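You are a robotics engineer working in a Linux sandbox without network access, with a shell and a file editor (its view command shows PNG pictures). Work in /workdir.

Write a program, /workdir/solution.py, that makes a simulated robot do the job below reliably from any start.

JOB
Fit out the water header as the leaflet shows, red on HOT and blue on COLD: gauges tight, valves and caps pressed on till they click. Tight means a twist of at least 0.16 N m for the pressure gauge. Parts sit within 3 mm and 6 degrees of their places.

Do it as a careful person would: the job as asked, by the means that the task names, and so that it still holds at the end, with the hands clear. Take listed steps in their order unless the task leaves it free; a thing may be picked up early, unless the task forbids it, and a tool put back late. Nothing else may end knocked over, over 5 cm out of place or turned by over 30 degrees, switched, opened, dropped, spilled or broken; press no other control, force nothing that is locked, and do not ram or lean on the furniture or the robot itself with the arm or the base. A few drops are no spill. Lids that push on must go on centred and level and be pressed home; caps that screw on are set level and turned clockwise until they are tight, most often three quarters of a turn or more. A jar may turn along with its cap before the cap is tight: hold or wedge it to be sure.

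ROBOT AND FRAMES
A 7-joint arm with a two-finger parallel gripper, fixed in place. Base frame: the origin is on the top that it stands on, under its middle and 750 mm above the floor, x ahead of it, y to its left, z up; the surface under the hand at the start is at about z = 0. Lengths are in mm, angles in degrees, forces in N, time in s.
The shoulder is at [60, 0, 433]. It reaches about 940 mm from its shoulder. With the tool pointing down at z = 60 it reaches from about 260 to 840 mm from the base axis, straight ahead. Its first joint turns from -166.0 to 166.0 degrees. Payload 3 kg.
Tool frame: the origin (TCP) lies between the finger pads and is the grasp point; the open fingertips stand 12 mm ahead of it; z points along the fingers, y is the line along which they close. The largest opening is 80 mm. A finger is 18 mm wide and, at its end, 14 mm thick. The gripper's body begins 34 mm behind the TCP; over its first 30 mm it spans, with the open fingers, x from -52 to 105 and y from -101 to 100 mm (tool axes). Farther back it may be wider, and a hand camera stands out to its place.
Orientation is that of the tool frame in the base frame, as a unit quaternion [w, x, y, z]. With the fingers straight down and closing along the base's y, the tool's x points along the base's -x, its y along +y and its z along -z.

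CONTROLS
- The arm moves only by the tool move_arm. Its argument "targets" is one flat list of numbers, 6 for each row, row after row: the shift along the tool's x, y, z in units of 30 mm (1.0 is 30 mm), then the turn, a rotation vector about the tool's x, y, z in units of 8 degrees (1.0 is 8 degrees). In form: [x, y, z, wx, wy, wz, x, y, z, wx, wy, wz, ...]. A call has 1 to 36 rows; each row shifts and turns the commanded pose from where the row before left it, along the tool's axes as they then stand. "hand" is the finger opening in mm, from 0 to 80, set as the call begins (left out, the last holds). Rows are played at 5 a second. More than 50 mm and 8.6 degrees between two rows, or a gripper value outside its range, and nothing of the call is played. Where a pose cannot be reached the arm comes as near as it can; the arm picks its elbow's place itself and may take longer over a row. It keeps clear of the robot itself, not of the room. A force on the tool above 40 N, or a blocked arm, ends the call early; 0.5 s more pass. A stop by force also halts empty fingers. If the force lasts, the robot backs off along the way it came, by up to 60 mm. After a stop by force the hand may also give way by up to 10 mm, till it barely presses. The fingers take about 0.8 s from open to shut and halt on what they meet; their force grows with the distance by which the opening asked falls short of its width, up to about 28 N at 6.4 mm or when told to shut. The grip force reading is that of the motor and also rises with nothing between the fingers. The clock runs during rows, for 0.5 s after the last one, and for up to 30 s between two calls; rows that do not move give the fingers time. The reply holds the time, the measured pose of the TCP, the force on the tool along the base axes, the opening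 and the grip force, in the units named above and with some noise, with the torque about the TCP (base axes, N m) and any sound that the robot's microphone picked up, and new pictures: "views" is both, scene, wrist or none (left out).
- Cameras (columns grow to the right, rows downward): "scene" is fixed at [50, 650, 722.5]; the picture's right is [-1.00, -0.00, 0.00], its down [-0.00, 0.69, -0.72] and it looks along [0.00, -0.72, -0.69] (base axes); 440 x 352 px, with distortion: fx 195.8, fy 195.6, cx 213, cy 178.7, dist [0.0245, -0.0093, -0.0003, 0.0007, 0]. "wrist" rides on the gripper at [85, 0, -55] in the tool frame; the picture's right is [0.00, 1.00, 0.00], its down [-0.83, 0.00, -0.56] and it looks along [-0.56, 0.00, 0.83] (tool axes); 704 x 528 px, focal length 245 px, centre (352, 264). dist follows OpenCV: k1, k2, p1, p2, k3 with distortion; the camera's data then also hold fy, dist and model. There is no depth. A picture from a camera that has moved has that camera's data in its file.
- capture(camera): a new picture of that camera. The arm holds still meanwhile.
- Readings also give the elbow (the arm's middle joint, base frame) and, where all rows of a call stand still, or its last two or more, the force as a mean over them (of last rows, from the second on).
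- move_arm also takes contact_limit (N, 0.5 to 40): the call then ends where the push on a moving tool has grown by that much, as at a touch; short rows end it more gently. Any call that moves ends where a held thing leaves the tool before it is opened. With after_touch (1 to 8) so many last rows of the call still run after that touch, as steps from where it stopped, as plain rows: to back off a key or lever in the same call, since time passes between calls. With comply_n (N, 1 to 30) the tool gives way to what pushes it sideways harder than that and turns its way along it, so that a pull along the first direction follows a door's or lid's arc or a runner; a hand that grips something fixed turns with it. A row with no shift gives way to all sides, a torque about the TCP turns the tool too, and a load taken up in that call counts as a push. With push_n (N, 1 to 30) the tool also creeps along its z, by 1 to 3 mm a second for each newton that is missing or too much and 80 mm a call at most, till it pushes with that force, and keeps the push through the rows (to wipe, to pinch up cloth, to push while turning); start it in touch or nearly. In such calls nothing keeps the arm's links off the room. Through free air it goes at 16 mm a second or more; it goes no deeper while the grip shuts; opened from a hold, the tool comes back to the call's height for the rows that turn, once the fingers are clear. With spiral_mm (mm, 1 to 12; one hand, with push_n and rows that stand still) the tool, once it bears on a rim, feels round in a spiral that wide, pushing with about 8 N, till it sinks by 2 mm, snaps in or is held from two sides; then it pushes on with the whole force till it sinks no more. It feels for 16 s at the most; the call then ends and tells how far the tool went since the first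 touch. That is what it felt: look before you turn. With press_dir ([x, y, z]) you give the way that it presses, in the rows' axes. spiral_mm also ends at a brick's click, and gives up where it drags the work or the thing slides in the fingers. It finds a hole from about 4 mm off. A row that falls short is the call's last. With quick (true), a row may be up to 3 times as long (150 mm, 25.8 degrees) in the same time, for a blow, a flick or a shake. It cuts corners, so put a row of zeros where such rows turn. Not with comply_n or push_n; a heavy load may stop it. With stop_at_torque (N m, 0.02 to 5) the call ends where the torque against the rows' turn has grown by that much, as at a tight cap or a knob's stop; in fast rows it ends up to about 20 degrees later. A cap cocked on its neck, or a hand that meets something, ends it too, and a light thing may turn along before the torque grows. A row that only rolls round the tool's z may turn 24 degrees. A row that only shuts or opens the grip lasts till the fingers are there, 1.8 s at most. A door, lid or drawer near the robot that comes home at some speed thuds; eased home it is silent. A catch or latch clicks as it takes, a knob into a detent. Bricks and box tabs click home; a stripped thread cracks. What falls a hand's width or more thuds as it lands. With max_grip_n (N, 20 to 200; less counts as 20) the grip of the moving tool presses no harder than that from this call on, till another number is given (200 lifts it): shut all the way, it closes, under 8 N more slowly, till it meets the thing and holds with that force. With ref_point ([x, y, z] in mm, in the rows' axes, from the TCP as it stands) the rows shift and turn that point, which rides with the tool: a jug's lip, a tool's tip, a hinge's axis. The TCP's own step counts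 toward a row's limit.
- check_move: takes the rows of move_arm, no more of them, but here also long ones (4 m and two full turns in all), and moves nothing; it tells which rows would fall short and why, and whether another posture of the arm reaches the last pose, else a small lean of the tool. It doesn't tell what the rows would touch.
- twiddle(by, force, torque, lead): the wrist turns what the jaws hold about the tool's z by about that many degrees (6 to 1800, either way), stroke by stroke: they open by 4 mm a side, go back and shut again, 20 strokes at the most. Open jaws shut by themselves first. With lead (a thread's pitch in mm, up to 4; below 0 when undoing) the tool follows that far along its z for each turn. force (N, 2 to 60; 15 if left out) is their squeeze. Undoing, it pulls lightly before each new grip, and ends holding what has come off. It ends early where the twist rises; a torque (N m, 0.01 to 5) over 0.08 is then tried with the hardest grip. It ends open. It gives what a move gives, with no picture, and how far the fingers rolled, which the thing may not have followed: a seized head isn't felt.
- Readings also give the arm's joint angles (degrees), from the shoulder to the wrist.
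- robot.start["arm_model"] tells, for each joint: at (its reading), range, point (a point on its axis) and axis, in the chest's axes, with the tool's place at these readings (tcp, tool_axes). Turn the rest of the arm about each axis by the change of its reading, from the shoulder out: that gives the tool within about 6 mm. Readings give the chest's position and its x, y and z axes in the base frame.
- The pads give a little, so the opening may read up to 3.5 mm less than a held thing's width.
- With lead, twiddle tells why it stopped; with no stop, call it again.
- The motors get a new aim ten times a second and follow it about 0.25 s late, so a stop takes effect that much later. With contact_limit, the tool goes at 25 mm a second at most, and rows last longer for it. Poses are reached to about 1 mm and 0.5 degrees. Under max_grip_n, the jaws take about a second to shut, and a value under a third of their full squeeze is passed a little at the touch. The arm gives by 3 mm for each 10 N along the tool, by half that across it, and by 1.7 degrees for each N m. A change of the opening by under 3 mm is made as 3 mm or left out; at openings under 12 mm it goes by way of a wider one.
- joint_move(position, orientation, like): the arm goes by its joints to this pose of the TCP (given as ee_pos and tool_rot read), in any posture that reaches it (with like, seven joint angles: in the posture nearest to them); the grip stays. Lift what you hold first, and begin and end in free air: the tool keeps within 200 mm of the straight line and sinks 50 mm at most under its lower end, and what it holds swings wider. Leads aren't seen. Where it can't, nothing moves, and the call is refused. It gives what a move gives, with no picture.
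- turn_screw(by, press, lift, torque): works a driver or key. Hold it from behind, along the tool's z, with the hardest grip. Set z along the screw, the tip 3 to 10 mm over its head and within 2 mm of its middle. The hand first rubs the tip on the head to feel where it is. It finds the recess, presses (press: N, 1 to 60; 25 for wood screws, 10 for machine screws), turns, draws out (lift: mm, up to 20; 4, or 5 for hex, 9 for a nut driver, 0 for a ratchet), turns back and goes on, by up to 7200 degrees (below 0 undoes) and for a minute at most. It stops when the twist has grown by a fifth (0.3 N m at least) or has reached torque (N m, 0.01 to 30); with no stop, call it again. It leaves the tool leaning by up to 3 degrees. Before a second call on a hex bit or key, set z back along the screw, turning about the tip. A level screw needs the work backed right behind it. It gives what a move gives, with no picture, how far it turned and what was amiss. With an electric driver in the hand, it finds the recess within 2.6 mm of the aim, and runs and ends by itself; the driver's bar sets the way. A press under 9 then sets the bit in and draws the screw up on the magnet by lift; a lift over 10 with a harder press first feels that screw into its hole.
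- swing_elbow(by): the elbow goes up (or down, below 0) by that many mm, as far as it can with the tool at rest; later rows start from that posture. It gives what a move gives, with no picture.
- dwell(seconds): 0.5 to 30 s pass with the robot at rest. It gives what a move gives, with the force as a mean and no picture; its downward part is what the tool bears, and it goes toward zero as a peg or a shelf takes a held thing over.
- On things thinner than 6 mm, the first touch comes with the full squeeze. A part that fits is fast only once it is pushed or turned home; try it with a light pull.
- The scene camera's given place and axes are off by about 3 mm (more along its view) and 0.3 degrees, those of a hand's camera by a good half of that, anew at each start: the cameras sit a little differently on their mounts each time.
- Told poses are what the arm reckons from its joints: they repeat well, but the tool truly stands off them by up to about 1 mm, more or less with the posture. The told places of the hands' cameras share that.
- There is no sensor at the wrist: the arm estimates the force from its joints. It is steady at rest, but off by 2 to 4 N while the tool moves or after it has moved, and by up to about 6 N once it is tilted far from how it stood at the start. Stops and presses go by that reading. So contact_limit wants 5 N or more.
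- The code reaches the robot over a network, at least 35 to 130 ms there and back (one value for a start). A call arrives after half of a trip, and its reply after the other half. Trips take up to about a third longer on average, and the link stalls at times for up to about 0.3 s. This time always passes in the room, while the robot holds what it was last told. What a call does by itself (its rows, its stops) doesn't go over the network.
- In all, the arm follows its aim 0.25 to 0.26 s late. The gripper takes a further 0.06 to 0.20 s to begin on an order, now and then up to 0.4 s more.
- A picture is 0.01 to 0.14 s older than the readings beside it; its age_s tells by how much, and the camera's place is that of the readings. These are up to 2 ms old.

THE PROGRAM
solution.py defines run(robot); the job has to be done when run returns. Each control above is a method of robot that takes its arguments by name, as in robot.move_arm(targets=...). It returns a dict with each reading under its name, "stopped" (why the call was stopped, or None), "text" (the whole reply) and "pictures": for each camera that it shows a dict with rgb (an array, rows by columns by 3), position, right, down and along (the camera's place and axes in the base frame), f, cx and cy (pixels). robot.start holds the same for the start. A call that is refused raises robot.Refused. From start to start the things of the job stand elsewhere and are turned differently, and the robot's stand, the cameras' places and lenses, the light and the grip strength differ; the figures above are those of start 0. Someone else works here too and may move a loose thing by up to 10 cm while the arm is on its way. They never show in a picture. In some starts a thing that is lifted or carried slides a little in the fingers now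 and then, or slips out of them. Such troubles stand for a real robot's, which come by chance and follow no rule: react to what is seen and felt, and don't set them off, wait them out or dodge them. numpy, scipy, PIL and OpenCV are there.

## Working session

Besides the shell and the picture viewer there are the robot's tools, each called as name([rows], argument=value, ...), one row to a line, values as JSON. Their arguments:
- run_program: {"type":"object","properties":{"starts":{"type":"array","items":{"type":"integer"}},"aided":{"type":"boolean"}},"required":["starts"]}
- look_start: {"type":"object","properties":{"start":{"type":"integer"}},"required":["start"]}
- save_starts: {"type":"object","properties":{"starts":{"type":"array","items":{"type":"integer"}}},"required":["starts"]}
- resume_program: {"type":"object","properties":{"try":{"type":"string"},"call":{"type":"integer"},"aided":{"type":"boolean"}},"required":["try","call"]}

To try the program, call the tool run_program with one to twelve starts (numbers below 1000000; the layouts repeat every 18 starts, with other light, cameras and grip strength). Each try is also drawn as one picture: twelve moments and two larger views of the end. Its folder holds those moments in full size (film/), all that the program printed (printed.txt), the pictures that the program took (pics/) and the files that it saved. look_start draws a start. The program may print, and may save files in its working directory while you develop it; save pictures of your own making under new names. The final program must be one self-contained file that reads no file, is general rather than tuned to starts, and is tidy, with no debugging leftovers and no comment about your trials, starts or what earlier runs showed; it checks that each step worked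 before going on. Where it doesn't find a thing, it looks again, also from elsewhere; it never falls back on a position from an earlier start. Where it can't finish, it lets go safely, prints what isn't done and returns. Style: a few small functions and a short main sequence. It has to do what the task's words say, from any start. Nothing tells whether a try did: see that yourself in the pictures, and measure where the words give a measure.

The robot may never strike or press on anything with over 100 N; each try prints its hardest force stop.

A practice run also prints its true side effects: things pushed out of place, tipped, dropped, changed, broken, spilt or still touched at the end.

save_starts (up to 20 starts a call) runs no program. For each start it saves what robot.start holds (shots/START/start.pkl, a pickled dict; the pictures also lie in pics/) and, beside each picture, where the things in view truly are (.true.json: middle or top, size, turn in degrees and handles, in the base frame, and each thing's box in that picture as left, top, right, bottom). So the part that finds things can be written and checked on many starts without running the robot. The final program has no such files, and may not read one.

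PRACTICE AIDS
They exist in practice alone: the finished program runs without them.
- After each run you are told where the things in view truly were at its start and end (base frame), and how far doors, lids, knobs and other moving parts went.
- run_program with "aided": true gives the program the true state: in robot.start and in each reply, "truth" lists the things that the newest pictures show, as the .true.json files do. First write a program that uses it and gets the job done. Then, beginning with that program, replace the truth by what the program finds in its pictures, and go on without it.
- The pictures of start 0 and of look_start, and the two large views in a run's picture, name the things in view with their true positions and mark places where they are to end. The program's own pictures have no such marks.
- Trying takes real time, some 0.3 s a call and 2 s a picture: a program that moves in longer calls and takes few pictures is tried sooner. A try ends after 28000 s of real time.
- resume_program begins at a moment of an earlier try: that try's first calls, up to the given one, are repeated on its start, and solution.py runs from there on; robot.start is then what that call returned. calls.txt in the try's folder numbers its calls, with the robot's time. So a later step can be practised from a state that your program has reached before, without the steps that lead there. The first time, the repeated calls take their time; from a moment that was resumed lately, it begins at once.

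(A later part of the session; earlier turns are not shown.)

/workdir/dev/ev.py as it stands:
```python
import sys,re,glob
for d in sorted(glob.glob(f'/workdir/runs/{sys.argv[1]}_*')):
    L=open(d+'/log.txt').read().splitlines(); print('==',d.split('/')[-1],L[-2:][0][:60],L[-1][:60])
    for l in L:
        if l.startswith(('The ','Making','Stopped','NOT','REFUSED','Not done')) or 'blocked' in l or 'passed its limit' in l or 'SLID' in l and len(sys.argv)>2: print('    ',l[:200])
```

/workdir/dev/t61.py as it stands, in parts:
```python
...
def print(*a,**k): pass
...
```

run_program(starts=[4000,4001,4002,4003,4004,4005,4006,4007,4008])

```text
start 4000: the program ran to its end; ended at 1317 s after 791 calls; force stops 0; side effects: none; picture: runs/046_start4000/film.png
truly, at the start (base frame, mm): red pipe stub middle [392.0, 214.0, 45.0], turned -49.0 degrees; red pipe stub middle [359.0, 252.0, 45.0], turned -49.0 degrees; red pipe stub middle [326.0, 290.0, 45.0], turned -49.0 degrees; blue pipe stub middle [754.0, -78.0, 45.0], turned -38.0 degrees; blue pipe stub middle [793.0, -109.0, 45.0], turned -38.0 degrees; blue pipe stub middle [833.0, -139.0, 45.0], turned -38.0 degrees; red valve middle [328.0, -121.0, 11.0], turned 24.0 degrees; test cap middle [537.0, -58.0, 14.0], turned 34.0 degrees; red valve middle [154.0, 398.0, 11.0], turned 143.0 degrees; test cap middle [267.0, 58.0, 14.0], turned -7.0 degrees; red valve middle [388.0, 342.0, 11.0], turned 4.0 degrees; test cap middle [285.0, 133.0, 14.0], turned 9.0 degrees; blue valve middle [628.0, -211.0, 11.0], turned 58.0 degrees; test cap middle [495.0, -25.0, 14.0], turned -101.0 degrees; blue valve middle [684.0, -158.0, 11.0], turned 151.0 degrees; test cap middle [603.0,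 -371.0, 14.0], turned 171.0 degrees
truly, at the end (base frame, mm): red pipe stub middle [499.0, 182.0, 134.0], turned 14.0 degrees; red pipe stub middle [607.0, 76.0, 134.0], turned 164.0 degrees; red pipe stub middle [553.0, 129.0, 134.0], turned 0.0 degrees; blue pipe stub middle [440.0, 122.0, 134.0], turned -133.0 degrees; blue pipe stub middle [493.0, 69.0, 134.0], turned -44.0 degrees; blue pipe stub middle [547.0, 16.0, 134.0], turned -34.0 degrees; red valve middle [496.0, 178.0, 85.0], turned -44.0 degrees; test cap middle [547.0, 16.0, 170.0], turned 79.0 degrees; red valve middle [549.0, 125.0, 85.0], turned -44.0 degrees; test cap middle [440.0, 122.0, 170.0], turned 42.0 degrees; red valve middle [602.0, 72.0, 85.0], turned -45.0 degrees; test cap middle [607.0, 76.0, 170.0], turned -7.0 degrees; blue valve middle [436.0, 118.0, 85.0], turned -45.0 degrees; test cap middle [493.0, 69.0, 170.0], turned -52.0 degrees; blue valve middle [543.0, 12.0, 85.0], turned -45.0 degrees; test cap middle [553.0, 129.0, 170.0], turned -97.0 degrees
MOVED blue valve [ 459.9  -184.18   28.5 ]
OFFSETS [[-0.1, -0.9], [-0.5, -0.3], [0.5, 0.9], [0.2, -0.4], [-0.2, -0.7], [0.7, -0.1]]
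All parts are fitted.
calls 791 t 1317.0 cpu 116

start 4001: the program ran to its end; ended at 1562 s after 951 calls; force stops 1, the hardest at 40 N; side effects: none; picture: runs/046_start4001/film.png
truly, at the start (base frame, mm): red pipe stub middle [284.0, 271.0, 45.0], turned -51.0 degrees; red pipe stub middle [252.0, 310.0, 45.0], turned -51.0 degrees; red pipe stub middle [221.0, 349.0, 45.0], turned -51.0 degrees; blue pipe stub middle [628.0, -76.0, 45.0], turned -51.0 degrees; blue pipe stub middle [659.0, -115.0, 45.0], turned -51.0 degrees; blue pipe stub middle [691.0, -153.0, 45.0], turned -51.0 degrees; red valve middle [287.0, -38.0, 11.0], turned 126.0 degrees; test cap middle [212.0, 192.0, 14.0], turned 96.0 degrees; red valve middle [170.0, 435.0, 11.0], turned 48.0 degrees; test cap middle [319.0, 337.0, 14.0], turned -87.0 degrees; red valve middle [132.0, 270.0, 11.0], turned -157.0 degrees; test cap middle [-55.0, 263.0, 14.0], turned 82.0 degrees; blue valve middle [574.0, -191.0, 11.0], turned -5.0 degrees; test cap middle [462.0, -51.0, 14.0], turned 109.0 degrees; blue valve middle [383.0, -219.0, 11.0], turned -123.0 degrees; test cap middle [381.0, 32.0, 14.0], turned 84.0 degrees
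truly, at the end (base frame, mm): red pipe stub middle [500.0, 111.0, 134.0], turned 179.0 degrees; red pipe stub middle [446.0, 164.0, 134.0], turned 178.0 degrees; red pipe stub middle [393.0, 217.0, 134.0], turned 134.0 degrees; blue pipe stub middle [334.0, 158.0, 134.0], turned -148.0 degrees; blue pipe stub middle [387.0, 105.0, 134.0], turned -134.0 degrees; blue pipe stub middle [440.0, 51.0, 134.0], turned -137.0 degrees; red valve middle [390.0, 213.0, 85.0], turned -45.0 degrees; test cap middle [440.0, 51.0, 170.0], turned 53.0 degrees; red valve middle [443.0, 160.0, 85.0], turned -45.0 degrees; test cap middle [500.0, 111.0, 170.0], turned -100.0 degrees; red valve middle [496.0, 107.0, 85.0], turned -47.0 degrees; test cap middle [387.0, 105.0, 170.0], turned -7.0 degrees; blue valve middle [330.0, 154.0, 85.0], turned -45.0 degrees; test cap middle [393.0, 217.0, 170.0], turned 118.0 degrees; blue valve middle [436.0, 48.0, 85.0], turned -46.0 degrees; test cap middle [446.0, 164.0, 170.0], turned 124.0 degrees
The gauge on HOT: the part slipped out of the fingers.
The red valve on HOT outlet 1: the part slipped out of the fingers.
The red valve on HOT outlet 3: the part slipped out of the fingers.
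MOVED red valve [310.8  -77.36  13.74]
The red valve on HOT outlet 3: the part slipped out of the fingers.
The blue valve on COLD outlet 2: the part slipped out of the fingers.
The cap on HOT outlet 3: the part slipped out of the fingers.
OFFSETS [[-0.1, -0.5], [-0.1, -0.4], [-0.3, -0.5], [-0.5, 0.6], [-0.5, -0.3], [-0.1, -0.2]]
All parts are fitted.
calls 951 t 1561.7 cpu 137

start 4002: the program ran to its end; ended at 1446 s after 835 calls; force stops 0; side effects: none; picture: runs/046_start4002/film.png
truly, at the start (base frame, mm): red pipe stub middle [272.0, 343.0, 45.0], turned -45.0 degrees; red pipe stub middle [237.0, 378.0, 45.0], turned -45.0 degrees; red pipe stub middle [201.0, 414.0, 45.0], turned -45.0 degrees; blue pipe stub middle [653.0, -15.0, 45.0], turned -54.0 degrees; blue pipe stub middle [682.0, -55.0, 45.0], turned -54.0 degrees; blue pipe stub middle [711.0, -96.0, 45.0], turned -54.0 degrees; red valve middle [297.0, 436.0, 11.0], turned 105.0 degrees; test cap middle [288.0, 164.0, 14.0], turned 165.0 degrees; red valve middle [334.0, 86.0, 11.0], turned 110.0 degrees; test cap middle [223.0, 57.0, 14.0], turned -43.0 degrees; red valve middle [170.0, 293.0, 11.0], turned -24.0 degrees; test cap middle [42.0, 334.0, 14.0], turned -28.0 degrees; blue valve middle [362.0, -24.0, 11.0], turned -86.0 degrees; test cap middle [484.0, -1.0, 14.0], turned 152.0 degrees; blue valve middle [521.0, -80.0, 11.0], turned -71.0 degrees; test cap middle [489.0, -167.0, 14.0], turned 168.0 degrees
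truly, at the end (base frame, mm): red pipe stub middle [500.0, 181.0, 134.0], turned -72.0 degrees; red pipe stub middle [394.0, 287.0, 134.0], turned -91.0 degrees; red pipe stub middle [447.0, 234.0, 134.0], turned -70.0 degrees; blue pipe stub middle [335.0, 229.0, 134.0], turned -152.0 degrees; blue pipe stub middle [388.0, 176.0, 134.0], turned -150.0 degrees; blue pipe stub middle [440.0, 122.0, 134.0], turned -148.0 degrees; red valve middle [496.0, 178.0, 85.0], turned -44.0 degrees; test cap middle [394.0, 287.0, 170.0], turned -161.0 degrees; red valve middle [443.0, 231.0, 85.0], turned -45.0 degrees; test cap middle [441.0, 122.0, 170.0], turned 3.0 degrees; red valve middle [390.0, 284.0, 85.0], turned -44.0 degrees; test cap middle [388.0, 176.0, 170.0], turned 143.0 degrees; blue valve middle [384.0, 171.0, 85.0], turned -44.0 degrees; test cap middle [447.0, 234.0, 170.0], turned 167.0 degrees; blue valve middle [331.0, 225.0, 85.0], turned -45.0 degrees; test cap middle [335.0, 229.0, 170.0], turned 100.0 degrees
MOVED gauge [100.32 429.06  19.4 ]
MOVED blue valve [ 410.63 -276.93   13.7 ]
OFFSETS [[1.5, -0.0], [1.2, -0.2], [1.4, 0.3], [1.1, 2.3], [1.5, 1.7], [1.1, 0.0]]
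OFFSETS [[1.4, -0.1], [1.1, -0.2], [1.4, 0.4], [0.6, 1.4], [0.9, 0.9], [1.1, -0.0]]
All parts are fitted.
calls 835 t 1445.7 cpu 127

start 4003: the program ran to its end; ended at 1371 s after 868 calls; force stops 0; side effects: none; picture: runs/046_start4003/film.png
truly, at the start (base frame, mm): red pipe stub middle [435.0, -50.0, 45.0], turned -90.0 degrees; red pipe stub middle [435.0, 0.0, 45.0], turned -90.0 degrees; red pipe stub middle [435.0, 50.0, 45.0], turned -90.0 degrees; blue pipe stub middle [399.0, -528.0, 45.0], turned -102.0 degrees; blue pipe stub middle [388.0, -577.0, 45.0], turned -102.0 degrees; blue pipe stub middle [377.0, -626.0, 45.0], turned -102.0 degrees; red valve middle [288.0, -283.0, 11.0], turned 98.0 degrees; test cap middle [309.0, -167.0, 14.0], turned -19.0 degrees; red valve middle [257.0, 135.0, 11.0], turned -28.0 degrees; test cap middle [507.0, -50.0, 14.0], turned 59.0 degrees; red valve middle [498.0, 13.0, 11.0], turned -148.0 degrees; test cap middle [335.0, -40.0, 14.0], turned -94.0 degrees; blue valve middle [288.0, -241.0, 11.0], turned -79.0 degrees; test cap middle [155.0, -383.0, 14.0], turned 32.0 degrees; blue valve middle [252.0, -388.0, 11.0], turned 68.0 degrees; test cap middle [495.0, -623.0, 14.0], turned -156.0 degrees
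truly, at the end (base frame, mm): red pipe stub middle [482.0, -249.0, 134.0], turned -29.0 degrees; red pipe stub middle [482.0, -325.0, 134.0], turned -35.0 degrees; red pipe stub middle [482.0, -175.0, 134.0], turned -43.0 degrees; blue pipe stub middle [398.0, -175.0, 134.0], turned 168.0 degrees; blue pipe stub middle [398.0, -250.0, 134.0], turned -134.0 degrees; blue pipe stub middle [399.0, -324.0, 134.0], turned -120.0 degrees; red valve middle [476.0, -250.0, 85.0], turned -90.0 degrees; test cap middle [399.0, -250.0, 170.0], turned 22.0 degrees; red valve middle [476.0, -175.0, 85.0], turned -90.0 degrees; test cap middle [482.0, -325.0, 170.0], turned 25.0 degrees; red valve middle [476.0, -325.0, 85.0], turned -91.0 degrees; test cap middle [399.0, -324.0, 170.0], turned 44.0 degrees; blue valve middle [392.0, -175.0, 85.0], turned -91.0 degrees; test cap middle [482.0, -175.0, 170.0], turned 61.0 degrees; blue valve middle [392.0, -325.0, 85.0], turned -90.0 degrees; test cap middle [483.0, -249.0, 170.0], turned 177.0 degrees
The red valve on HOT outlet 3: the part slipped out of the fingers.
The blue valve on COLD outlet 1: the part slipped out of the fingers.
MOVED blue valve [ 195.69 -525.49   28.5 ]
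MOVED blue valve [ 174.43 -525.13   13.7 ]
The blue valve on COLD outlet 3: the part slipped out of the fingers.
The cap on HOT outlet 1: the part slipped out of the fingers.
The cap on COLD outlet 2: the part slipped out of the fingers.
MOVED cap [357.08  45.21  13.65]
OFFSETS [[-0.3, 0.4], [-0.8, 0.9], [0.1, 2.0], [-0.1, 2.3], [0.1, 0.6], [-0.6, 1.2]]
OFFSETS [[-0.3, 0.4], [-0.8, 1.0], [-0.4, 0.1], [0.0, -0.2], [0.1, 0.7], [-0.7, 1.3]]
All parts are fitted.
calls 868 t 1371.0 cpu 106

start 4004: the program ran to its end; ended at 1372 s after 795 calls; force stops 0; side effects: none; picture: runs/046_start4004/film.png
truly, at the start (base frame, mm): red pipe stub middle [315.0, 212.0, 45.0], turned -96.0 degrees; red pipe stub middle [320.0, 262.0, 45.0], turned -96.0 degrees; red pipe stub middle [326.0, 311.0, 45.0], turned -96.0 degrees; blue pipe stub middle [468.0, -200.0, 45.0], turned -105.0 degrees; blue pipe stub middle [456.0, -248.0, 45.0], turned -105.0 degrees; blue pipe stub middle [443.0, -297.0, 45.0], turned -105.0 degrees; red valve middle [413.0, 383.0, 11.0], turned -19.0 degrees; test cap middle [254.0, 142.0, 14.0], turned -136.0 degrees; red valve middle [425.0, 526.0, 11.0], turned -24.0 degrees; test cap middle [335.0, 85.0, 14.0], turned 178.0 degrees; red valve middle [504.0, 276.0, 11.0], turned -92.0 degrees; test cap middle [334.0, 152.0, 14.0], turned 152.0 degrees; blue valve middle [208.0, -444.0, 11.0], turned -148.0 degrees; test cap middle [256.0, -70.0, 14.0], turned -176.0 degrees; blue valve middle [129.0, -193.0, 11.0], turned -70.0 degrees; test cap middle [201.0, 51.0, 14.0], turned -108.0 degrees
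truly, at the end (base frame, mm): red pipe stub middle [482.0, 24.0, 134.0], turned -106.0 degrees; red pipe stub middle [482.0, 99.0, 134.0], turned -164.0 degrees; red pipe stub middle [482.0, 174.0, 134.0], turned -131.0 degrees; blue pipe stub middle [398.0, 174.0, 134.0], turned -166.0 degrees; blue pipe stub middle [399.0, 99.0, 134.0], turned -175.0 degrees; blue pipe stub middle [399.0, 24.0, 134.0], turned -31.0 degrees; red valve middle [476.0, 100.0, 85.0], turned -89.0 degrees; test cap middle [399.0, 174.0, 170.0], turned -108.0 degrees; red valve middle [476.0, 175.0, 85.0], turned -90.0 degrees; test cap middle [482.0, 24.0, 170.0], turned 147.0 degrees; red valve middle [476.0, 25.0, 85.0], turned -90.0 degrees; test cap middle [482.0, 174.0, 170.0], turned 119.0 degrees; blue valve middle [392.0, 100.0, 85.0], turned -89.0 degrees; test cap middle [399.0, 99.0, 170.0], turned 151.0 degrees; blue valve middle [392.0, 25.0, 85.0], turned -90.0 degrees; test cap middle [482.0, 99.0, 170.0], turned -149.0 degrees
MOVED red valve [316.   444.02  28.5 ]
OFFSETS [[1.5, 0.4], [0.8, 0.2], [0.3, -0.2], [1.0, 0.7], [0.6, 1.7], [0.9, 1.1]]
All parts are fitted.
calls 795 t 1372.4 cpu 134

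start 4005: the program ran to its end; ended at 1421 s after 842 calls; force stops 0; side effects: none; picture: runs/046_start4005/film.png
truly, at the start (base frame, mm): red pipe stub middle [426.0, -9.0, 45.0], turned -97.0 degrees; red pipe stub middle [432.0, 41.0, 45.0], turned -97.0 degrees; red pipe stub middle [438.0, 91.0, 45.0], turned -97.0 degrees; blue pipe stub middle [407.0, -478.0, 45.0], turned -101.0 degrees; blue pipe stub middle [398.0, -527.0, 45.0], turned -101.0 degrees; blue pipe stub middle [388.0, -576.0, 45.0], turned -101.0 degrees; red valve middle [518.0, 88.0, 11.0], turned 143.0 degrees; test cap middle [477.0, 220.0, 14.0], turned 157.0 degrees; red valve middle [296.0, -81.0, 11.0], turned 118.0 degrees; test cap middle [213.0, 171.0, 14.0], turned 3.0 degrees; red valve middle [515.0, -17.0, 11.0], turned -176.0 degrees; test cap middle [322.0, 121.0, 14.0], turned -123.0 degrees; blue valve middle [333.0, -281.0, 12.0], turned -15.0 degrees; test cap middle [207.0, -314.0, 14.0], turned 87.0 degrees; blue valve middle [326.0, -734.0, 11.0], turned 180.0 degrees; test cap middle [134.0, -638.0, 14.0], turned -104.0 degrees
truly, at the end (base frame, mm): red pipe stub middle [483.0, -275.0, 134.0], turned 163.0 degrees; red pipe stub middle [482.0, -201.0, 134.0], turned 134.0 degrees; red pipe stub middle [482.0, -126.0, 134.0], turned 132.0 degrees; blue pipe stub middle [398.0, -125.0, 134.0], turned -161.0 degrees; blue pipe stub middle [398.0, -200.0, 134.0], turned 176.0 degrees; blue pipe stub middle [398.0, -275.0, 134.0], turned -57.0 degrees; red valve middle [476.0, -125.0, 85.0], turned -90.0 degrees; test cap middle [483.0, -276.0, 170.0], turned 54.0 degrees; red valve middle [476.0, -275.0, 85.0], turned -86.0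 degrees; test cap middle [399.0, -275.0, 170.0], turned -2.0 degrees; red valve middle [476.0, -200.0, 85.0], turned -90.0 degrees; test cap middle [398.0, -200.0, 170.0], turned -170.0 degrees; blue valve middle [392.0, -275.0, 85.0], turned -90.0 degrees; test cap middle [398.0, -125.0, 170.0], turned -3.0 degrees; blue valve middle [392.0, -125.0, 85.0], turned -90.0 degrees; test cap middle [482.0, -126.0, 170.0], turned -47.0 degrees
The red valve on HOT outlet 3: the part slipped out of the fingers.
MOVED blue valve [ 113.73 -495.15   28.5 ]
The blue valve on COLD outlet 1: the part slipped out of the fingers.
The blue valve on COLD outlet 2: the part slipped out of the fingers.
OFFSETS [[1.1, 0.2], [1.3, 0.2], [1.0, 1.3], [0.5, 0.0], [0.7, 0.4], [0.8, 1.8]]
OFFSETS [[1.1, 0.2], [1.3, 0.2], [1.0, 1.3], [0.6, 0.1], [0.7, 0.4], [0.3, 0.8]]
All parts are fitted.
calls 842 t 1420.7 cpu 114

start 4006: the program ran to its end; ended at 1383 s after 769 calls; force stops 0; side effects: none; picture: runs/046_start4006/film.png
truly, at the start (base frame, mm): red pipe stub middle [427.0, 281.0, 45.0], turned -81.0 degrees; red pipe stub middle [420.0, 331.0, 45.0], turned -81.0 degrees; red pipe stub middle [412.0, 380.0, 45.0], turned -81.0 degrees; blue pipe stub middle [360.0, -189.0, 45.0], turned -95.0 degrees; blue pipe stub middle [355.0, -238.0, 45.0], turned -95.0 degrees; blue pipe stub middle [351.0, -288.0, 45.0], turned -95.0 degrees; red valve middle [230.0, 412.0, 11.0], turned -12.0 degrees; test cap middle [367.0, 481.0, 14.0], turned 77.0 degrees; red valve middle [517.0, 511.0, 11.0], turned -92.0 degrees; test cap middle [284.0, 83.0, 14.0], turned -63.0 degrees; red valve middle [509.0, 288.0, 11.0], turned 79.0 degrees; test cap middle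 [259.0, 537.0, 14.0], turned 159.0 degrees; blue valve middle [105.0, -281.0, 11.0], turned 66.0 degrees; test cap middle [495.0, -183.0, 14.0], turned -88.0 degrees; blue valve middle [484.0, -380.0, 11.0], turned 80.0 degrees; test cap middle [287.0, -3.0, 14.0], turned 54.0 degrees
truly, at the end (base frame, mm): red pipe stub middle [482.0, 25.0, 134.0], turned -177.0 degrees; red pipe stub middle [482.0, 175.0, 134.0], turned -136.0 degrees; red pipe stub middle [482.0, 101.0, 134.0], turned -136.0 degrees; blue pipe stub middle [398.0, 25.0, 134.0], turned -48.0 degrees; blue pipe stub middle [397.0, 100.0, 134.0], turned -90.0 degrees; blue pipe stub middle [398.0, 175.0, 134.0], turned -92.0 degrees; red valve middle [476.0, 175.0, 85.0], turned -89.0 degrees; test cap middle [482.0, 25.0, 170.0], turned -36.0 degrees; red valve middle [476.0, 100.0, 85.0], turned -89.0 degrees; test cap middle [482.0, 101.0, 170.0], turned -57.0 degrees; red valve middle [476.0, 25.0, 85.0], turned -89.0 degrees; test cap middle [397.0, 100.0, 170.0], turned 151.0 degrees; blue valve middle [392.0, 175.0, 85.0], turned -91.0 degrees; test cap middle [398.0, 25.0, 170.0], turned 21.0 degrees; blue valve middle [392.0, 100.0, 85.0], turned -91.0 degrees; test cap middle [482.0, 175.0, 170.0], turned 20.0 degrees
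MOVED red valve [515.7  511.33  13.55]
MOVED blue valve [  93.   -355.63   13.69]
OFFSETS [[0.0, -0.6], [-1.0, -0.4], [-0.2, -0.5], [-0.1, -0.5], [0.1, -0.6], [-0.3, 0.1]]
All parts are fitted.
calls 769 t 1383.1 cpu 125

start 4007: the program ran to its end; ended at 1420 s after 812 calls; force stops 0; side effects: none; picture: runs/046_start4007/film.png
truly, at the start (base frame, mm): red pipe stub middle [247.0, 259.0, 45.0], turned -66.0 degrees; red pipe stub middle [227.0, 305.0, 45.0], turned -66.0 degrees; red pipe stub middle [206.0, 351.0, 45.0], turned -66.0 degrees; blue pipe stub middle [710.0, -23.0, 45.0], turned -36.0 degrees; blue pipe stub middle [750.0, -52.0, 45.0], turned -36.0 degrees; blue pipe stub middle [791.0, -82.0, 45.0], turned -36.0 degrees; red valve middle [339.0, 88.0, 11.0], turned -113.0 degrees; test cap middle [279.0, 124.0, 14.0], turned -131.0 degrees; red valve middle [319.0, 393.0, 11.0], turned -4.0 degrees; test cap middle [248.0, 72.0, 14.0], turned 28.0 degrees; red valve middle [106.0, 504.0, 11.0], turned -76.0 degrees; test cap middle [220.0, 429.0, 14.0], turned 115.0 degrees; blue valve middle [572.0, -152.0, 11.0], turned -130.0 degrees; test cap middle [665.0, -234.0, 14.0], turned -66.0 degrees; blue valve middle [354.0, -63.0, 11.0], turned -170.0 degrees; test cap middle [509.0, -28.0, 14.0], turned -87.0 degrees
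truly, at the end (base frame, mm): red pipe stub middle [535.0, 147.0, 134.0], turned -74.0 degrees; red pipe stub middle [483.0, 200.0, 134.0], turned -136.0 degrees; red pipe stub middle [429.0, 253.0, 134.0], turned -180.0 degrees; blue pipe stub middle [370.0, 194.0, 134.0], turned 28.0 degrees; blue pipe stub middle [423.0, 141.0, 134.0], turned 17.0 degrees; blue pipe stub middle [476.0, 87.0, 134.0], turned -50.0 degrees; red valve middle [531.0, 142.0, 85.0], turned -45.0 degrees; test cap middle [476.0, 88.0, 170.0], turned -82.0 degrees; red valve middle [425.0, 248.0, 85.0], turned -44.0 degrees; test cap middle [430.0, 253.0, 170.0], turned 77.0 degrees; red valve middle [478.0, 195.0, 85.0], turned -45.0 degrees; test cap middle [536.0, 148.0, 170.0], turned 126.0 degrees; blue valve middle [419.0, 136.0, 85.0], turned -46.0 degrees; test cap middle [370.0, 194.0, 170.0], turned 32.0 degrees; blue valve middle [366.0, 189.0, 85.0], turned -45.0 degrees; test cap middle [483.0, 200.0, 170.0], turned -34.0 degrees
MOVED red valve [ 444.8  -169.96   13.65]
MOVED blue valve [ 446.19 -141.82   13.73]
MOVED blue valve [ 444.25 -142.07   28.5 ]
OFFSETS [[1.0, 1.6], [0.7, 1.2], [0.3, 1.0], [-0.1, 0.5], [-0.2, 0.7], [0.6, 2.8]]
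OFFSETS [[0.8, 0.9], [0.7, 1.2], [0.3, 1.0], [-0.0, 0.6], [-0.2, 0.8], [0.3, 0.6]]
All parts are fitted.
calls 812 t 1420.1 cpu 116

start 4008: the program ran to its end; ended at 1350 s after 825 calls; force stops 0; side effects: none; picture: runs/046_start4008/film.png
truly, at the start (base frame, mm): red pipe stub middle [435.0, 100.0, 45.0], turned -90.0 degrees; red pipe stub middle [435.0, 150.0, 45.0], turned -90.0 degrees; red pipe stub middle [435.0, 200.0, 45.0], turned -90.0 degrees; blue pipe stub middle [421.0, -411.0, 45.0], turned -92.0 degrees; blue pipe stub middle [420.0, -461.0, 45.0], turned -92.0 degrees; blue pipe stub middle [418.0, -511.0, 45.0], turned -92.0 degrees; red valve middle [285.0, -162.0, 11.0], turned -121.0 degrees; test cap middle [204.0, 113.0, 14.0], turned 132.0 degrees; red valve middle [272.0, -65.0, 11.0], turned -70.0 degrees; test cap middle [403.0, 330.0, 14.0], turned -29.0 degrees; red valve middle [522.0, 178.0, 11.0], turned -178.0 degrees; test cap middle [434.0, 408.0, 14.0], turned 125.0 degrees; blue valve middle [90.0, -385.0, 11.0], turned 86.0 degrees; test cap middle [189.0, -67.0, 14.0], turned 89.0 degrees; blue valve middle [496.0, -409.0, 11.0], turned 150.0 degrees; test cap middle [319.0, -316.0, 14.0], turned 109.0 degrees
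truly, at the end (base frame, mm): red pipe stub middle [482.0, -175.0, 134.0], turned -119.0 degrees; red pipe stub middle [482.0, -25.0, 134.0], turned -135.0 degrees; red pipe stub middle [482.0, -101.0, 134.0], turned -120.0 degrees; blue pipe stub middle [399.0, -26.0, 134.0], turned -3.0 degrees; blue pipe stub middle [398.0, -100.0, 134.0], turned 180.0 degrees; blue pipe stub middle [399.0, -175.0, 134.0], turned 180.0 degrees; red valve middle [476.0, -25.0, 85.0], turned -91.0 degrees; test cap middle [398.0, -100.0, 170.0], turned 128.0 degrees; red valve middle [476.0, -100.0, 85.0], turned -90.0 degrees; test cap middle [483.0, -26.0, 170.0], turned 164.0 degrees; red valve middle [476.0, -175.0, 85.0], turned -90.0 degrees; test cap middle [483.0, -176.0, 170.0], turned 0.0 degrees; blue valve middle [392.0, -25.0, 85.0], turned -91.0 degrees; test cap middle [399.0, -175.0, 170.0], turned 105.0 degrees; blue valve middle [392.0, -175.0, 85.0], turned -89.0 degrees; test cap middle [399.0, -26.0, 170.0], turned 112.0 degrees
MOVED cap [434.11 408.03  13.65]
OFFSETS [[0.3, 0.8], [0.7, 0.8], [0.5, 2.0], [0.9, 1.2], [1.6, 3.3], [-0.1, 0.9]]
OFFSETS [[0.3, 0.7], [0.6, 0.8], [0.3, 0.7], [0.8, 1.1], [-0.0, -0.1], [-0.1, 0.8]]
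All parts are fitted.
calls 825 t 1349.5 cpu 118
```

View /workdir/runs/046_start4005/film.png

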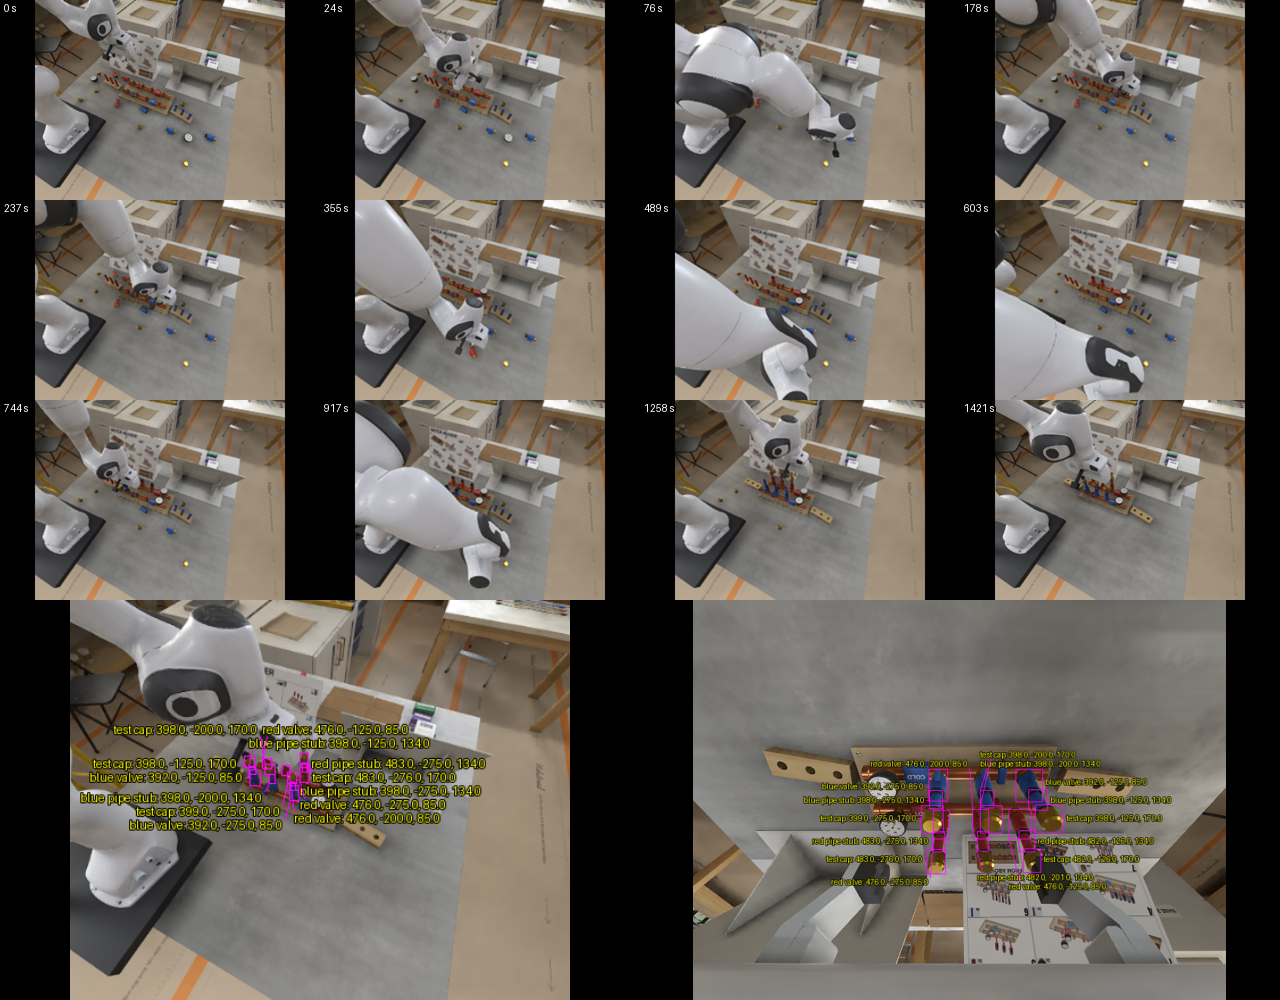

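```bash
cd /workdir; python3 dev/ev.py 046 | head -70; grep -n "seen\|HOT outlet 3" runs/046_start4005/log.txt | cut -c1-200; ls runs/046_start4005
```

```text
== 046_start4000  #791 picture 104 calls 791 t 1317.0 cpu 116
== 046_start4001  #951 picture 124 calls 951 t 1561.7 cpu 137
     The gauge on HOT: the part slipped out of the fingers.
     The red valve on HOT outlet 1: the part slipped out of the fingers.
     The red valve on HOT outlet 3: the part slipped out of the fingers.
     The red valve on HOT outlet 3: the part slipped out of the fingers.
      #419 move_arm {'hand': 0.0} t 789.1 p [ 454.8 -123.2   52.3] F [-0.6, 0.4, 0.4] gap 23.0 j [ -27   54    2   97   -3   29 -154] stopped in row 1: the force on the tool passed its limit at 40 N (the r
     The blue valve on COLD outlet 2: the part slipped out of the fingers.
     The cap on HOT outlet 3: the part slipped out of the fingers.
== 046_start4002  #835 picture 110 calls 835 t 1445.7 cpu 127
== 046_start4003  #868 picture 116 calls 868 t 1371.0 cpu 106
     The red valve on HOT outlet 3: the part slipped out of the fingers.
     The blue valve on COLD outlet 1: the part slipped out of the fingers.
     The blue valve on COLD outlet 3: the part slipped out of the fingers.
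     The cap on HOT outlet 1: the part slipped out of the fingers.
     The cap on COLD outlet 2: the part slipped out of the fingers.
== 046_start4004  #795 picture 107 calls 795 t 1372.4 cpu 134
== 046_start4005  #842 picture 114 calls 842 t 1420.7 cpu 114
     The red valve on HOT outlet 3: the part slipped out of the fingers.
     The blue valve on COLD outlet 1: the part slipped out of the fingers.
     The blue valve on COLD outlet 2: the part slipped out of the fingers.
== 046_start4006  #769 picture 103 calls 769 t 1383.1 cpu 125
== 046_start4007  #812 picture 108 calls 812 t 1420.1 cpu 116
== 046_start4008  #825 picture 105 calls 825 t 1349.5 cpu 118
69:   seen gauge on HOT [-0.04 -0.58  0.47] [-0.64  0.18 -6.26]
112:   seen gauge on COLD [-0.28  0.47  0.21] [ 0.3   0.68 -3.03]
190:   seen red valve on HOT outlet 1 [0.4  0.05 0.36] [ 0.04 -1.26  0.4 ]
281:   seen red valve on HOT outlet 2 [ 0.45 -0.06  0.58] [-0.17 -1.61 -0.75]
282:take red valve on HOT outlet 3 [-114.45 -142.22   13.97] 90 [  5.  29. -15.   0.   0.  18.   0.] 17.8 False
291:The red valve on HOT outlet 3: the part slipped out of the fingers.
298:take red valve on HOT outlet 3 [-118.25 -156.97   13.62] 90 [ 28. -53. -30.   0.   0.  18.   0.] 15.9 False
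316:take red valve on HOT outlet 3 [ 255.59 -325.33   13.69] 90 [ 48.  30. -45.   0.   0.  18.   0.] 8.0 False
338:take red valve on HOT outlet 3 [ 274.71 -324.48   28.5 ] 0 [ 48. 259.   0.   0.   0.  18.   0.] 0.0 True
375:   seen red valve on HOT outlet 3 [0.42 0.01 0.27] [-0.53 -0.92  2.79]
467:   seen blue valve on COLD outlet 1 [ 0.62 -0.03  1.19] [-0.3  -1.26 -0.33]
560:   seen blue valve on COLD outlet 2 [ 0.58 -0.11  0.54] [-0.39 -1.78 -0.57]
650:   seen blue valve on COLD outlet 3 [ 0.69 -0.1   1.39] [-0.5  -1.67  0.21]
682:   seen red stub on HOT outlet 1 [ 0.03 -0.5   0.89] [-0.75  0.3   1.54]
714:   seen red stub on HOT outlet 2 [ 0.26 -0.31  1.21] [-0.42  0.16 -0.49]
715:take red stub on HOT outlet 3 [-191.73  -14.09   45.06] 0 [69. 98.  0.  0.  0. 18.  0.] 0.7 True
747:   seen red stub on HOT outlet 3 [-0.12 -0.39  1.47] [-0.42  0.32 -0.5 ]
777:   seen blue stub on COLD outlet 1 [-0.08 -0.37 -0.14] [-1.05  0.16  2.19]
807:   seen blue stub on COLD outlet 2 [-0.15 -0.54  1.79] [0.05 0.27 1.42]
835:   seen blue stub on COLD outlet 3 [-0.04 -0.21  2.6 ] [-0.45  0.2  -3.56]
865:   seen cap on HOT outlet 1 [ 0.16 -0.96  0.48] [  0.59   0.49 -11.72]
895:   seen cap on HOT outlet 2 [-0.06 -0.84 -0.17] [0.3  0.33 1.46]
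896:take cap on HOT outlet 3 [-419.32   36.45   13.66] 0 [ 16. 104.   0.   0.   0.  18.   0.] 0.0 True
926:   seen cap on HOT outlet 3 [ 0.16 -0.18 -0.03] [-0.46  0.33  1.21]
958:   seen cap on COLD outlet 1 [ 0.27 -0.59  0.33] [0.16 0.17 6.8 ]
989:   seen cap on COLD outlet 2 [-0.01 -0.46  0.78] [-0.18  0.02  1.5 ]
1045:   seen cap on COLD outlet 3 [ 0.09 -0.3   0.39] [-0.33  0.3  -1.46]
calls.txt
film
film.png
log.txt
pics
pics.pkl
printed.txt
solution.py
survey.pkl
```

```bash
cd /workdir; grep -n -B14 -A14 "#419 " runs/046_start4001/log.txt | cut -c1-260; echo; sed -n 338,376p runs/046_start4005/log.txt | cut -c1-220
```

```text
493- #408 picture 57
494-   held red valve [-0.49  0.16  1.2 ] [-0.14  0.23 -0.26] 1.61 1.61
495- #409 move_arm {'contact_limit': 5} t 774.8 p [ 451.9 -129.1   50.9] F [0.3, -1.1, 0.6] gap 24.6 j [-76  75  47 112   4 -10 -83] stopped in row 11: the force on the tool changed by as much as was asked; the commanded po 
496- #410 move_arm {'hand': 43.0} t 775.7 p [ 451.9 -129.7   50.9] F [1.0, 0.4, 0.3] gap 42.6 j [-76  75  47 112   4 -10 -83]  
497- #411 move_arm {} t 777.3 p [ 451.7 -129.1   95.7] F [0.3, 0.4, -0.9] gap 42.6 j [-77  68  48 116   5  -9 -80]  
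498-take red valve on HOT outlet 3 [ 455.19 -123.09   28.5 ] 0 [ 48. 131.   0.   0.   0.  18.   0.] 0.1 True
499- #412 move_arm {} t 779.8 p [ 452.5 -129.4  180.3] F [0.5, -0.3, 0.4] gap 42.6 j [-80  56  53 122   7  -5 -75]  
500- #413 joint_move {} t 781.4 p [ 427.5 -118.4   94.6] F [-0.1, 0.2, -0.2] gap 42.6 j [ -53   49   27  112    2   15 -114]  
501- #414 joint_move {} t 783.1 p [ 455.2 -123.2  141.8] F [-0.6, 0.5, -0.6] gap 42.6 j [ -26   42    2  102   -2   36 -155]  
502- #415 move_arm {} t 784.1 p [ 455.  -123.1  117.5] F [-1.8, -0.7, 0.2] gap 42.6 j [ -27   45    2  101   -2   34 -155]  
503- #416 picture 58
504-   closer 1.42 1.42
505- #417 move_arm {} t 785.4 p [ 454.7 -123.2  102.7] F [-0.3, 0.4, -0.4] gap 42.6 j [ -27   47    2  100   -2   33 -155]  
506- #418 move_arm {'contact_limit': 8} t 788.1 p [ 454.8 -123.2   52.1] F [-1.1, -0.5, -0.1] gap 42.6 j [ -27   54    2   97   -3   29 -154]  
507: #419 move_arm {'hand': 0.0} t 789.1 p [ 454.8 -123.2   52.3] F [-0.6, 0.4, 0.4] gap 23.0 j [ -27   54    2   97   -3   29 -154] stopped in row 1: the force on the tool passed its limit at 40 N (the readings are from af {'stops so far': '1, the hardest at 
508- #420 move_arm {} t 790.7 p [ 455.1 -123.8   82.6] F [-0.4, 0.4, -1.5] gap 23.0 j [ -27   50    2   99   -3   31 -154]  {'stops so far': '1, the hardest at 40 N'}
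509- #421 move_arm {} t 792.3 p [ 454.6 -122.8  177. ] F [0.4, 0.0, -2.2] gap 23.0 j [ -28   38    4  103   -3   39 -154]  {'stops so far': '1, the hardest at 40 N'}
510- #422 move_arm {} t 793.4 p [ 454.3 -123.1  178.9] F [-0.5, 0.5, -1.8] gap 23.0 j [ -28   38    4  104   -3   39 -154]  {'stops so far': '1, the hardest at 40 N'}
511- #423 joint_move {} t 795.7 p [272.8  10.8 180.2] F [-0.7, -0.4, -0.6] gap 23.0 j [ -6  26   1 125  -1  29 -90]  {'stops so far': '1, the hardest at 40 N'}
512- #424 joint_move {} t 798.0 p [ 74.9  42.3 179.2] F [0.0, 0.0, -0.8] gap 23.0 j [ 16  14  -2 146   0  20 -26]  {'stops so far': '1, the hardest at 40 N'}
513- #425 move_arm {} t 798.9 p [ 74.9  41.  154.8] F [0.1, 0.3, -1.1] gap 23.0 j [ 16  18  -2 146   0  16 -26]  {'stops so far': '1, the hardest at 40 N'}
514- #426 move_arm {} t 799.9 p [ 75.1  41.1 140.7] F [0.4, 0.7, -0.9] gap 23.0 j [ 16  21  -1 145   0  14 -26]  {'stops so far': '1, the hardest at 40 N'}
515- #427 picture 59
516-   held red valve [0.64 0.11 0.34] [-0.04  0.52  2.73] 1.48 1.48
517-   site [-0.26  0.17 -0.3 ]
518- #428 move_arm {} t 801.8 p [ 74.8  42.3 132.4] F [-0.5, 0.5, -1.1] gap 23.0 j [ 14  22   0 145   0  12 -29]  {'stops so far': '1, the hardest at 40 N'}
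519- #429 move_arm {'contact_limit': 7} t 804.5 p [ 75.4  41.9 118.2] F [-0.5, 0.6, -1.5] gap 23.0 j [ 14  25   0 144   0  10 -29] stopped in row 11: the force on the tool changed by as much as was asked; the commanded po {'stops so far': '1, the hardest at 40
520-   foot 65.81013631765978 mouth 72.5 seat 56.5
521- #430 move_arm {} t 805.6 p [ 75.4  42.3 116.9] F [-2.3, -1.4, 1.7] gap 23.0 j [ 14  25   0 144   0  11 -29]  {'stops so far': '1, the hardest at 40 N'}

take red valve on HOT outlet 3 [ 274.71 -324.48   28.5 ] 0 [ 48. 259.   0.   0.   0.  18.   0.] 0.0 True
 #275 move_arm {} t 601.5 p [ 276.3 -329.5  103.8] F [-0.8, 0.9, 3.9] gap 43.4 j [ -99   37    3  123   52   54 -155]  
 #276 move_arm {} t 602.6 p [ 276.5 -329.7  104.8] F [-0.6, 0.8, 2.1] gap 43.4 j [ -99   36    3  123   52   54 -155]  
 #277 joint_move {} t 604.8 p [ 257.9 -348.9   93.6] F [-1.0, -0.2, 2.2] gap 43.4 j [-93  33   1 128  36  41 -98]  
 #278 joint_move {} t 606.9 p [ 262.9 -352.1   99.2] F [-0.5, -0.5, 1.7] gap 43.4 j [-87  30   0 134  19  27 -41]  
 #279 joint_move {} t 609.0 p [ 274.5 -324.1  117.1] F [0.5, -0.5, 1.9] gap 43.4 j [-83  27  -1 139   1  14  17]  
 #280 move_arm {} t 610.0 p [ 274.5 -324.2  117.1] F [0.5, -0.5, 1.8] gap 43.4 j [-83  27   0 139   1  14  17]  
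 #281 picture 42
   closer 1.49 1.49
 #282 move_arm {} t 611.4 p [ 274.4 -323.1  103.6] F [0.4, -1.1, 1.5] gap 43.4 j [-82  29   0 138   1  12  17]  
 #283 move_arm {'contact_limit': 8} t 614.2 p [ 274.2 -323.3   53.4] F [0.8, -0.7, 2.2] gap 43.4 j [-83  38   0 135   2   7  17]  
 #284 move_arm {'hand': 0.0} t 615.9 p [ 274.3 -323.2   53.6] F [0.9, -0.8, 2.4] gap 23.8 j [-83  38   0 135   2   7  17]  
 #285 move_arm {} t 617.3 p [ 274.5 -323.1   83.1] F [-0.1, -2.4, 0.0] gap 23.8 j [-82  33  -1 137   2  10  17]  
 #286 move_arm {} t 618.9 p [ 274.4 -323.5  177.3] F [0.6, -1.0, 0.3] gap 23.8 j [-81  17  -2 141   2  22  17]  
 #287 move_arm {} t 620.0 p [ 274.3 -323.2  180.5] F [-0.4, -0.1, 0.6] gap 23.8 j [-81  16  -2 142   2  22  17]  
 #288 joint_move {} t 622.4 p [ 74.4  41.6 180.6] F [-0.9, -1.8, 0.9] gap 23.8 j [-33  19   0 136   0  24 -40]  
 #289 move_arm {} t 623.4 p [ 74.6  41.4 155.2] F [0.6, -0.7, 2.2] gap 23.8 j [-33  23   0 136   0  21 -40]  
 #290 move_arm {} t 624.4 p [ 74.9  41.4 141.2] F [0.8, -0.7, 0.3] gap 23.8 j [-33  25   0 135   0  20 -40]  
 #291 picture 43
   held red valve [-0.05  0.13  0.43] [ 0.07  0.52 -0.56] 1.51 1.51
   site [ 0.01 -0.06  0.08]
 #292 move_arm {} t 626.5 p [ 75.4  41.7 133.6] F [-0.8, -1.8, 1.4] gap 23.8 j [-34  27   0 135   1  18 -40]  
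 #293 move_arm {'contact_limit': 7} t 629.2 p [ 75.   41.6 121.1] F [0.4, 0.7, 3.8] gap 23.8 j [-34  29   0 134   1  17 -40] stopped in row 10: the force on the tool changed by as much as was asked; the commanded po 
   foot 68.07197926336204 mouth 72.5 seat 56.5
 #294 move_arm {} t 630.4 p [ 74.9  41.5 120. ] F [-0.3, 1.2, 7.2] gap 23.8 j [-34  29   0 134   1  17 -40]  
 #295 move_arm {} t 631.6 p [ 75.2  42.1 115.8] F [-0.1, 1.0, 5.8] gap 23.6 j [-34  30   1 134   1  17 -41]  
 #296 move_arm {} t 632.8 p [ 75.7  42.  115.1] F [0.1, 0.9, 9.9] gap 23.6 j [-34  30   1 134   1  16 -41]  
 #297 move_arm {} t 634.0 p [ 75.9  42.3 114.1] F [-0.4, 0.1, 14.3] gap 23.2 j [-34  30   0 134   1  16 -40]  
 #298 move_arm {} t 635.2 p [ 75.8  42.3 113.6] F [-0.5, -0.5, 17.5] gap 23.2 j [-34  30   0 134   1  16 -40]  
 #299 move_arm {} t 636.4 p [ 75.7  42.5 112.9] F [-1.2, 0.3, 21.1] gap 23.2 j [-34  30   0 134   1  16 -40]  
 #300 move_arm {} t 637.6 p [ 75.4  42.1 109.3] F [0.2, 0.4, 16.3] gap 23.2 j [-34  31   1 134   1  15 -40]  {'heard': 'snap'}
   pressed 56.27653619601186 snap 16.3
 #301 move_arm {} t 638.6 p [ 75.2  42.2 109.3] F [-0.8, -0.6, 6.0] gap 23.2 j [-33  31   0 134   1  15 -40]  
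 #302 move_arm {'hand': 43.0} t 640.0 p [ 75.2  42.2 109.2] F [0.1, -1.7, 2.6] gap 43.4 j [-33  31   0 134   1  15 -40]  
 #303 move_arm {} t 641.6 p [ 75.2  41.9 153.3] F [1.9, -0.7, 2.1] gap 43.4 j [-33  24   0 136   1  20 -40]  
 #304 picture 44
   on seat 0.87 0.9 0.59
   seen red valve on HOT outlet 3 [0.42 0.01 0.27] [-0.53 -0.92  2.79]
take blue valve on COLD outlet 1 [ 534.01 -108.23   14.27] 91 [ 48.  91. -30.   0.   0.  18.   0.] 9.7 False
```

```bash
cd /workdir; python3 - <<'E'
import glob,re,numpy as np
a=[]
for f in glob.glob('runs/04[016]_*/log.txt'):
    for l in open(f):
        if l.startswith('   seen') and 'valve' in l:
            v=re.findall(r'\[([^\]]*)\]',l); a.append([float(x) for x in v[1].split()][2])
a=np.array(a); print(len(a),a.mean(),a.std(),np.sort(abs(a))[-15:])
E
```

```text
162 -0.20049382716049377 1.8212761102356176 [ 1.71  1.89  1.92  1.95  2.08  2.23  2.34  2.56  2.79  3.03  4.06  4.25
  4.85  5.29 18.3 ]
```

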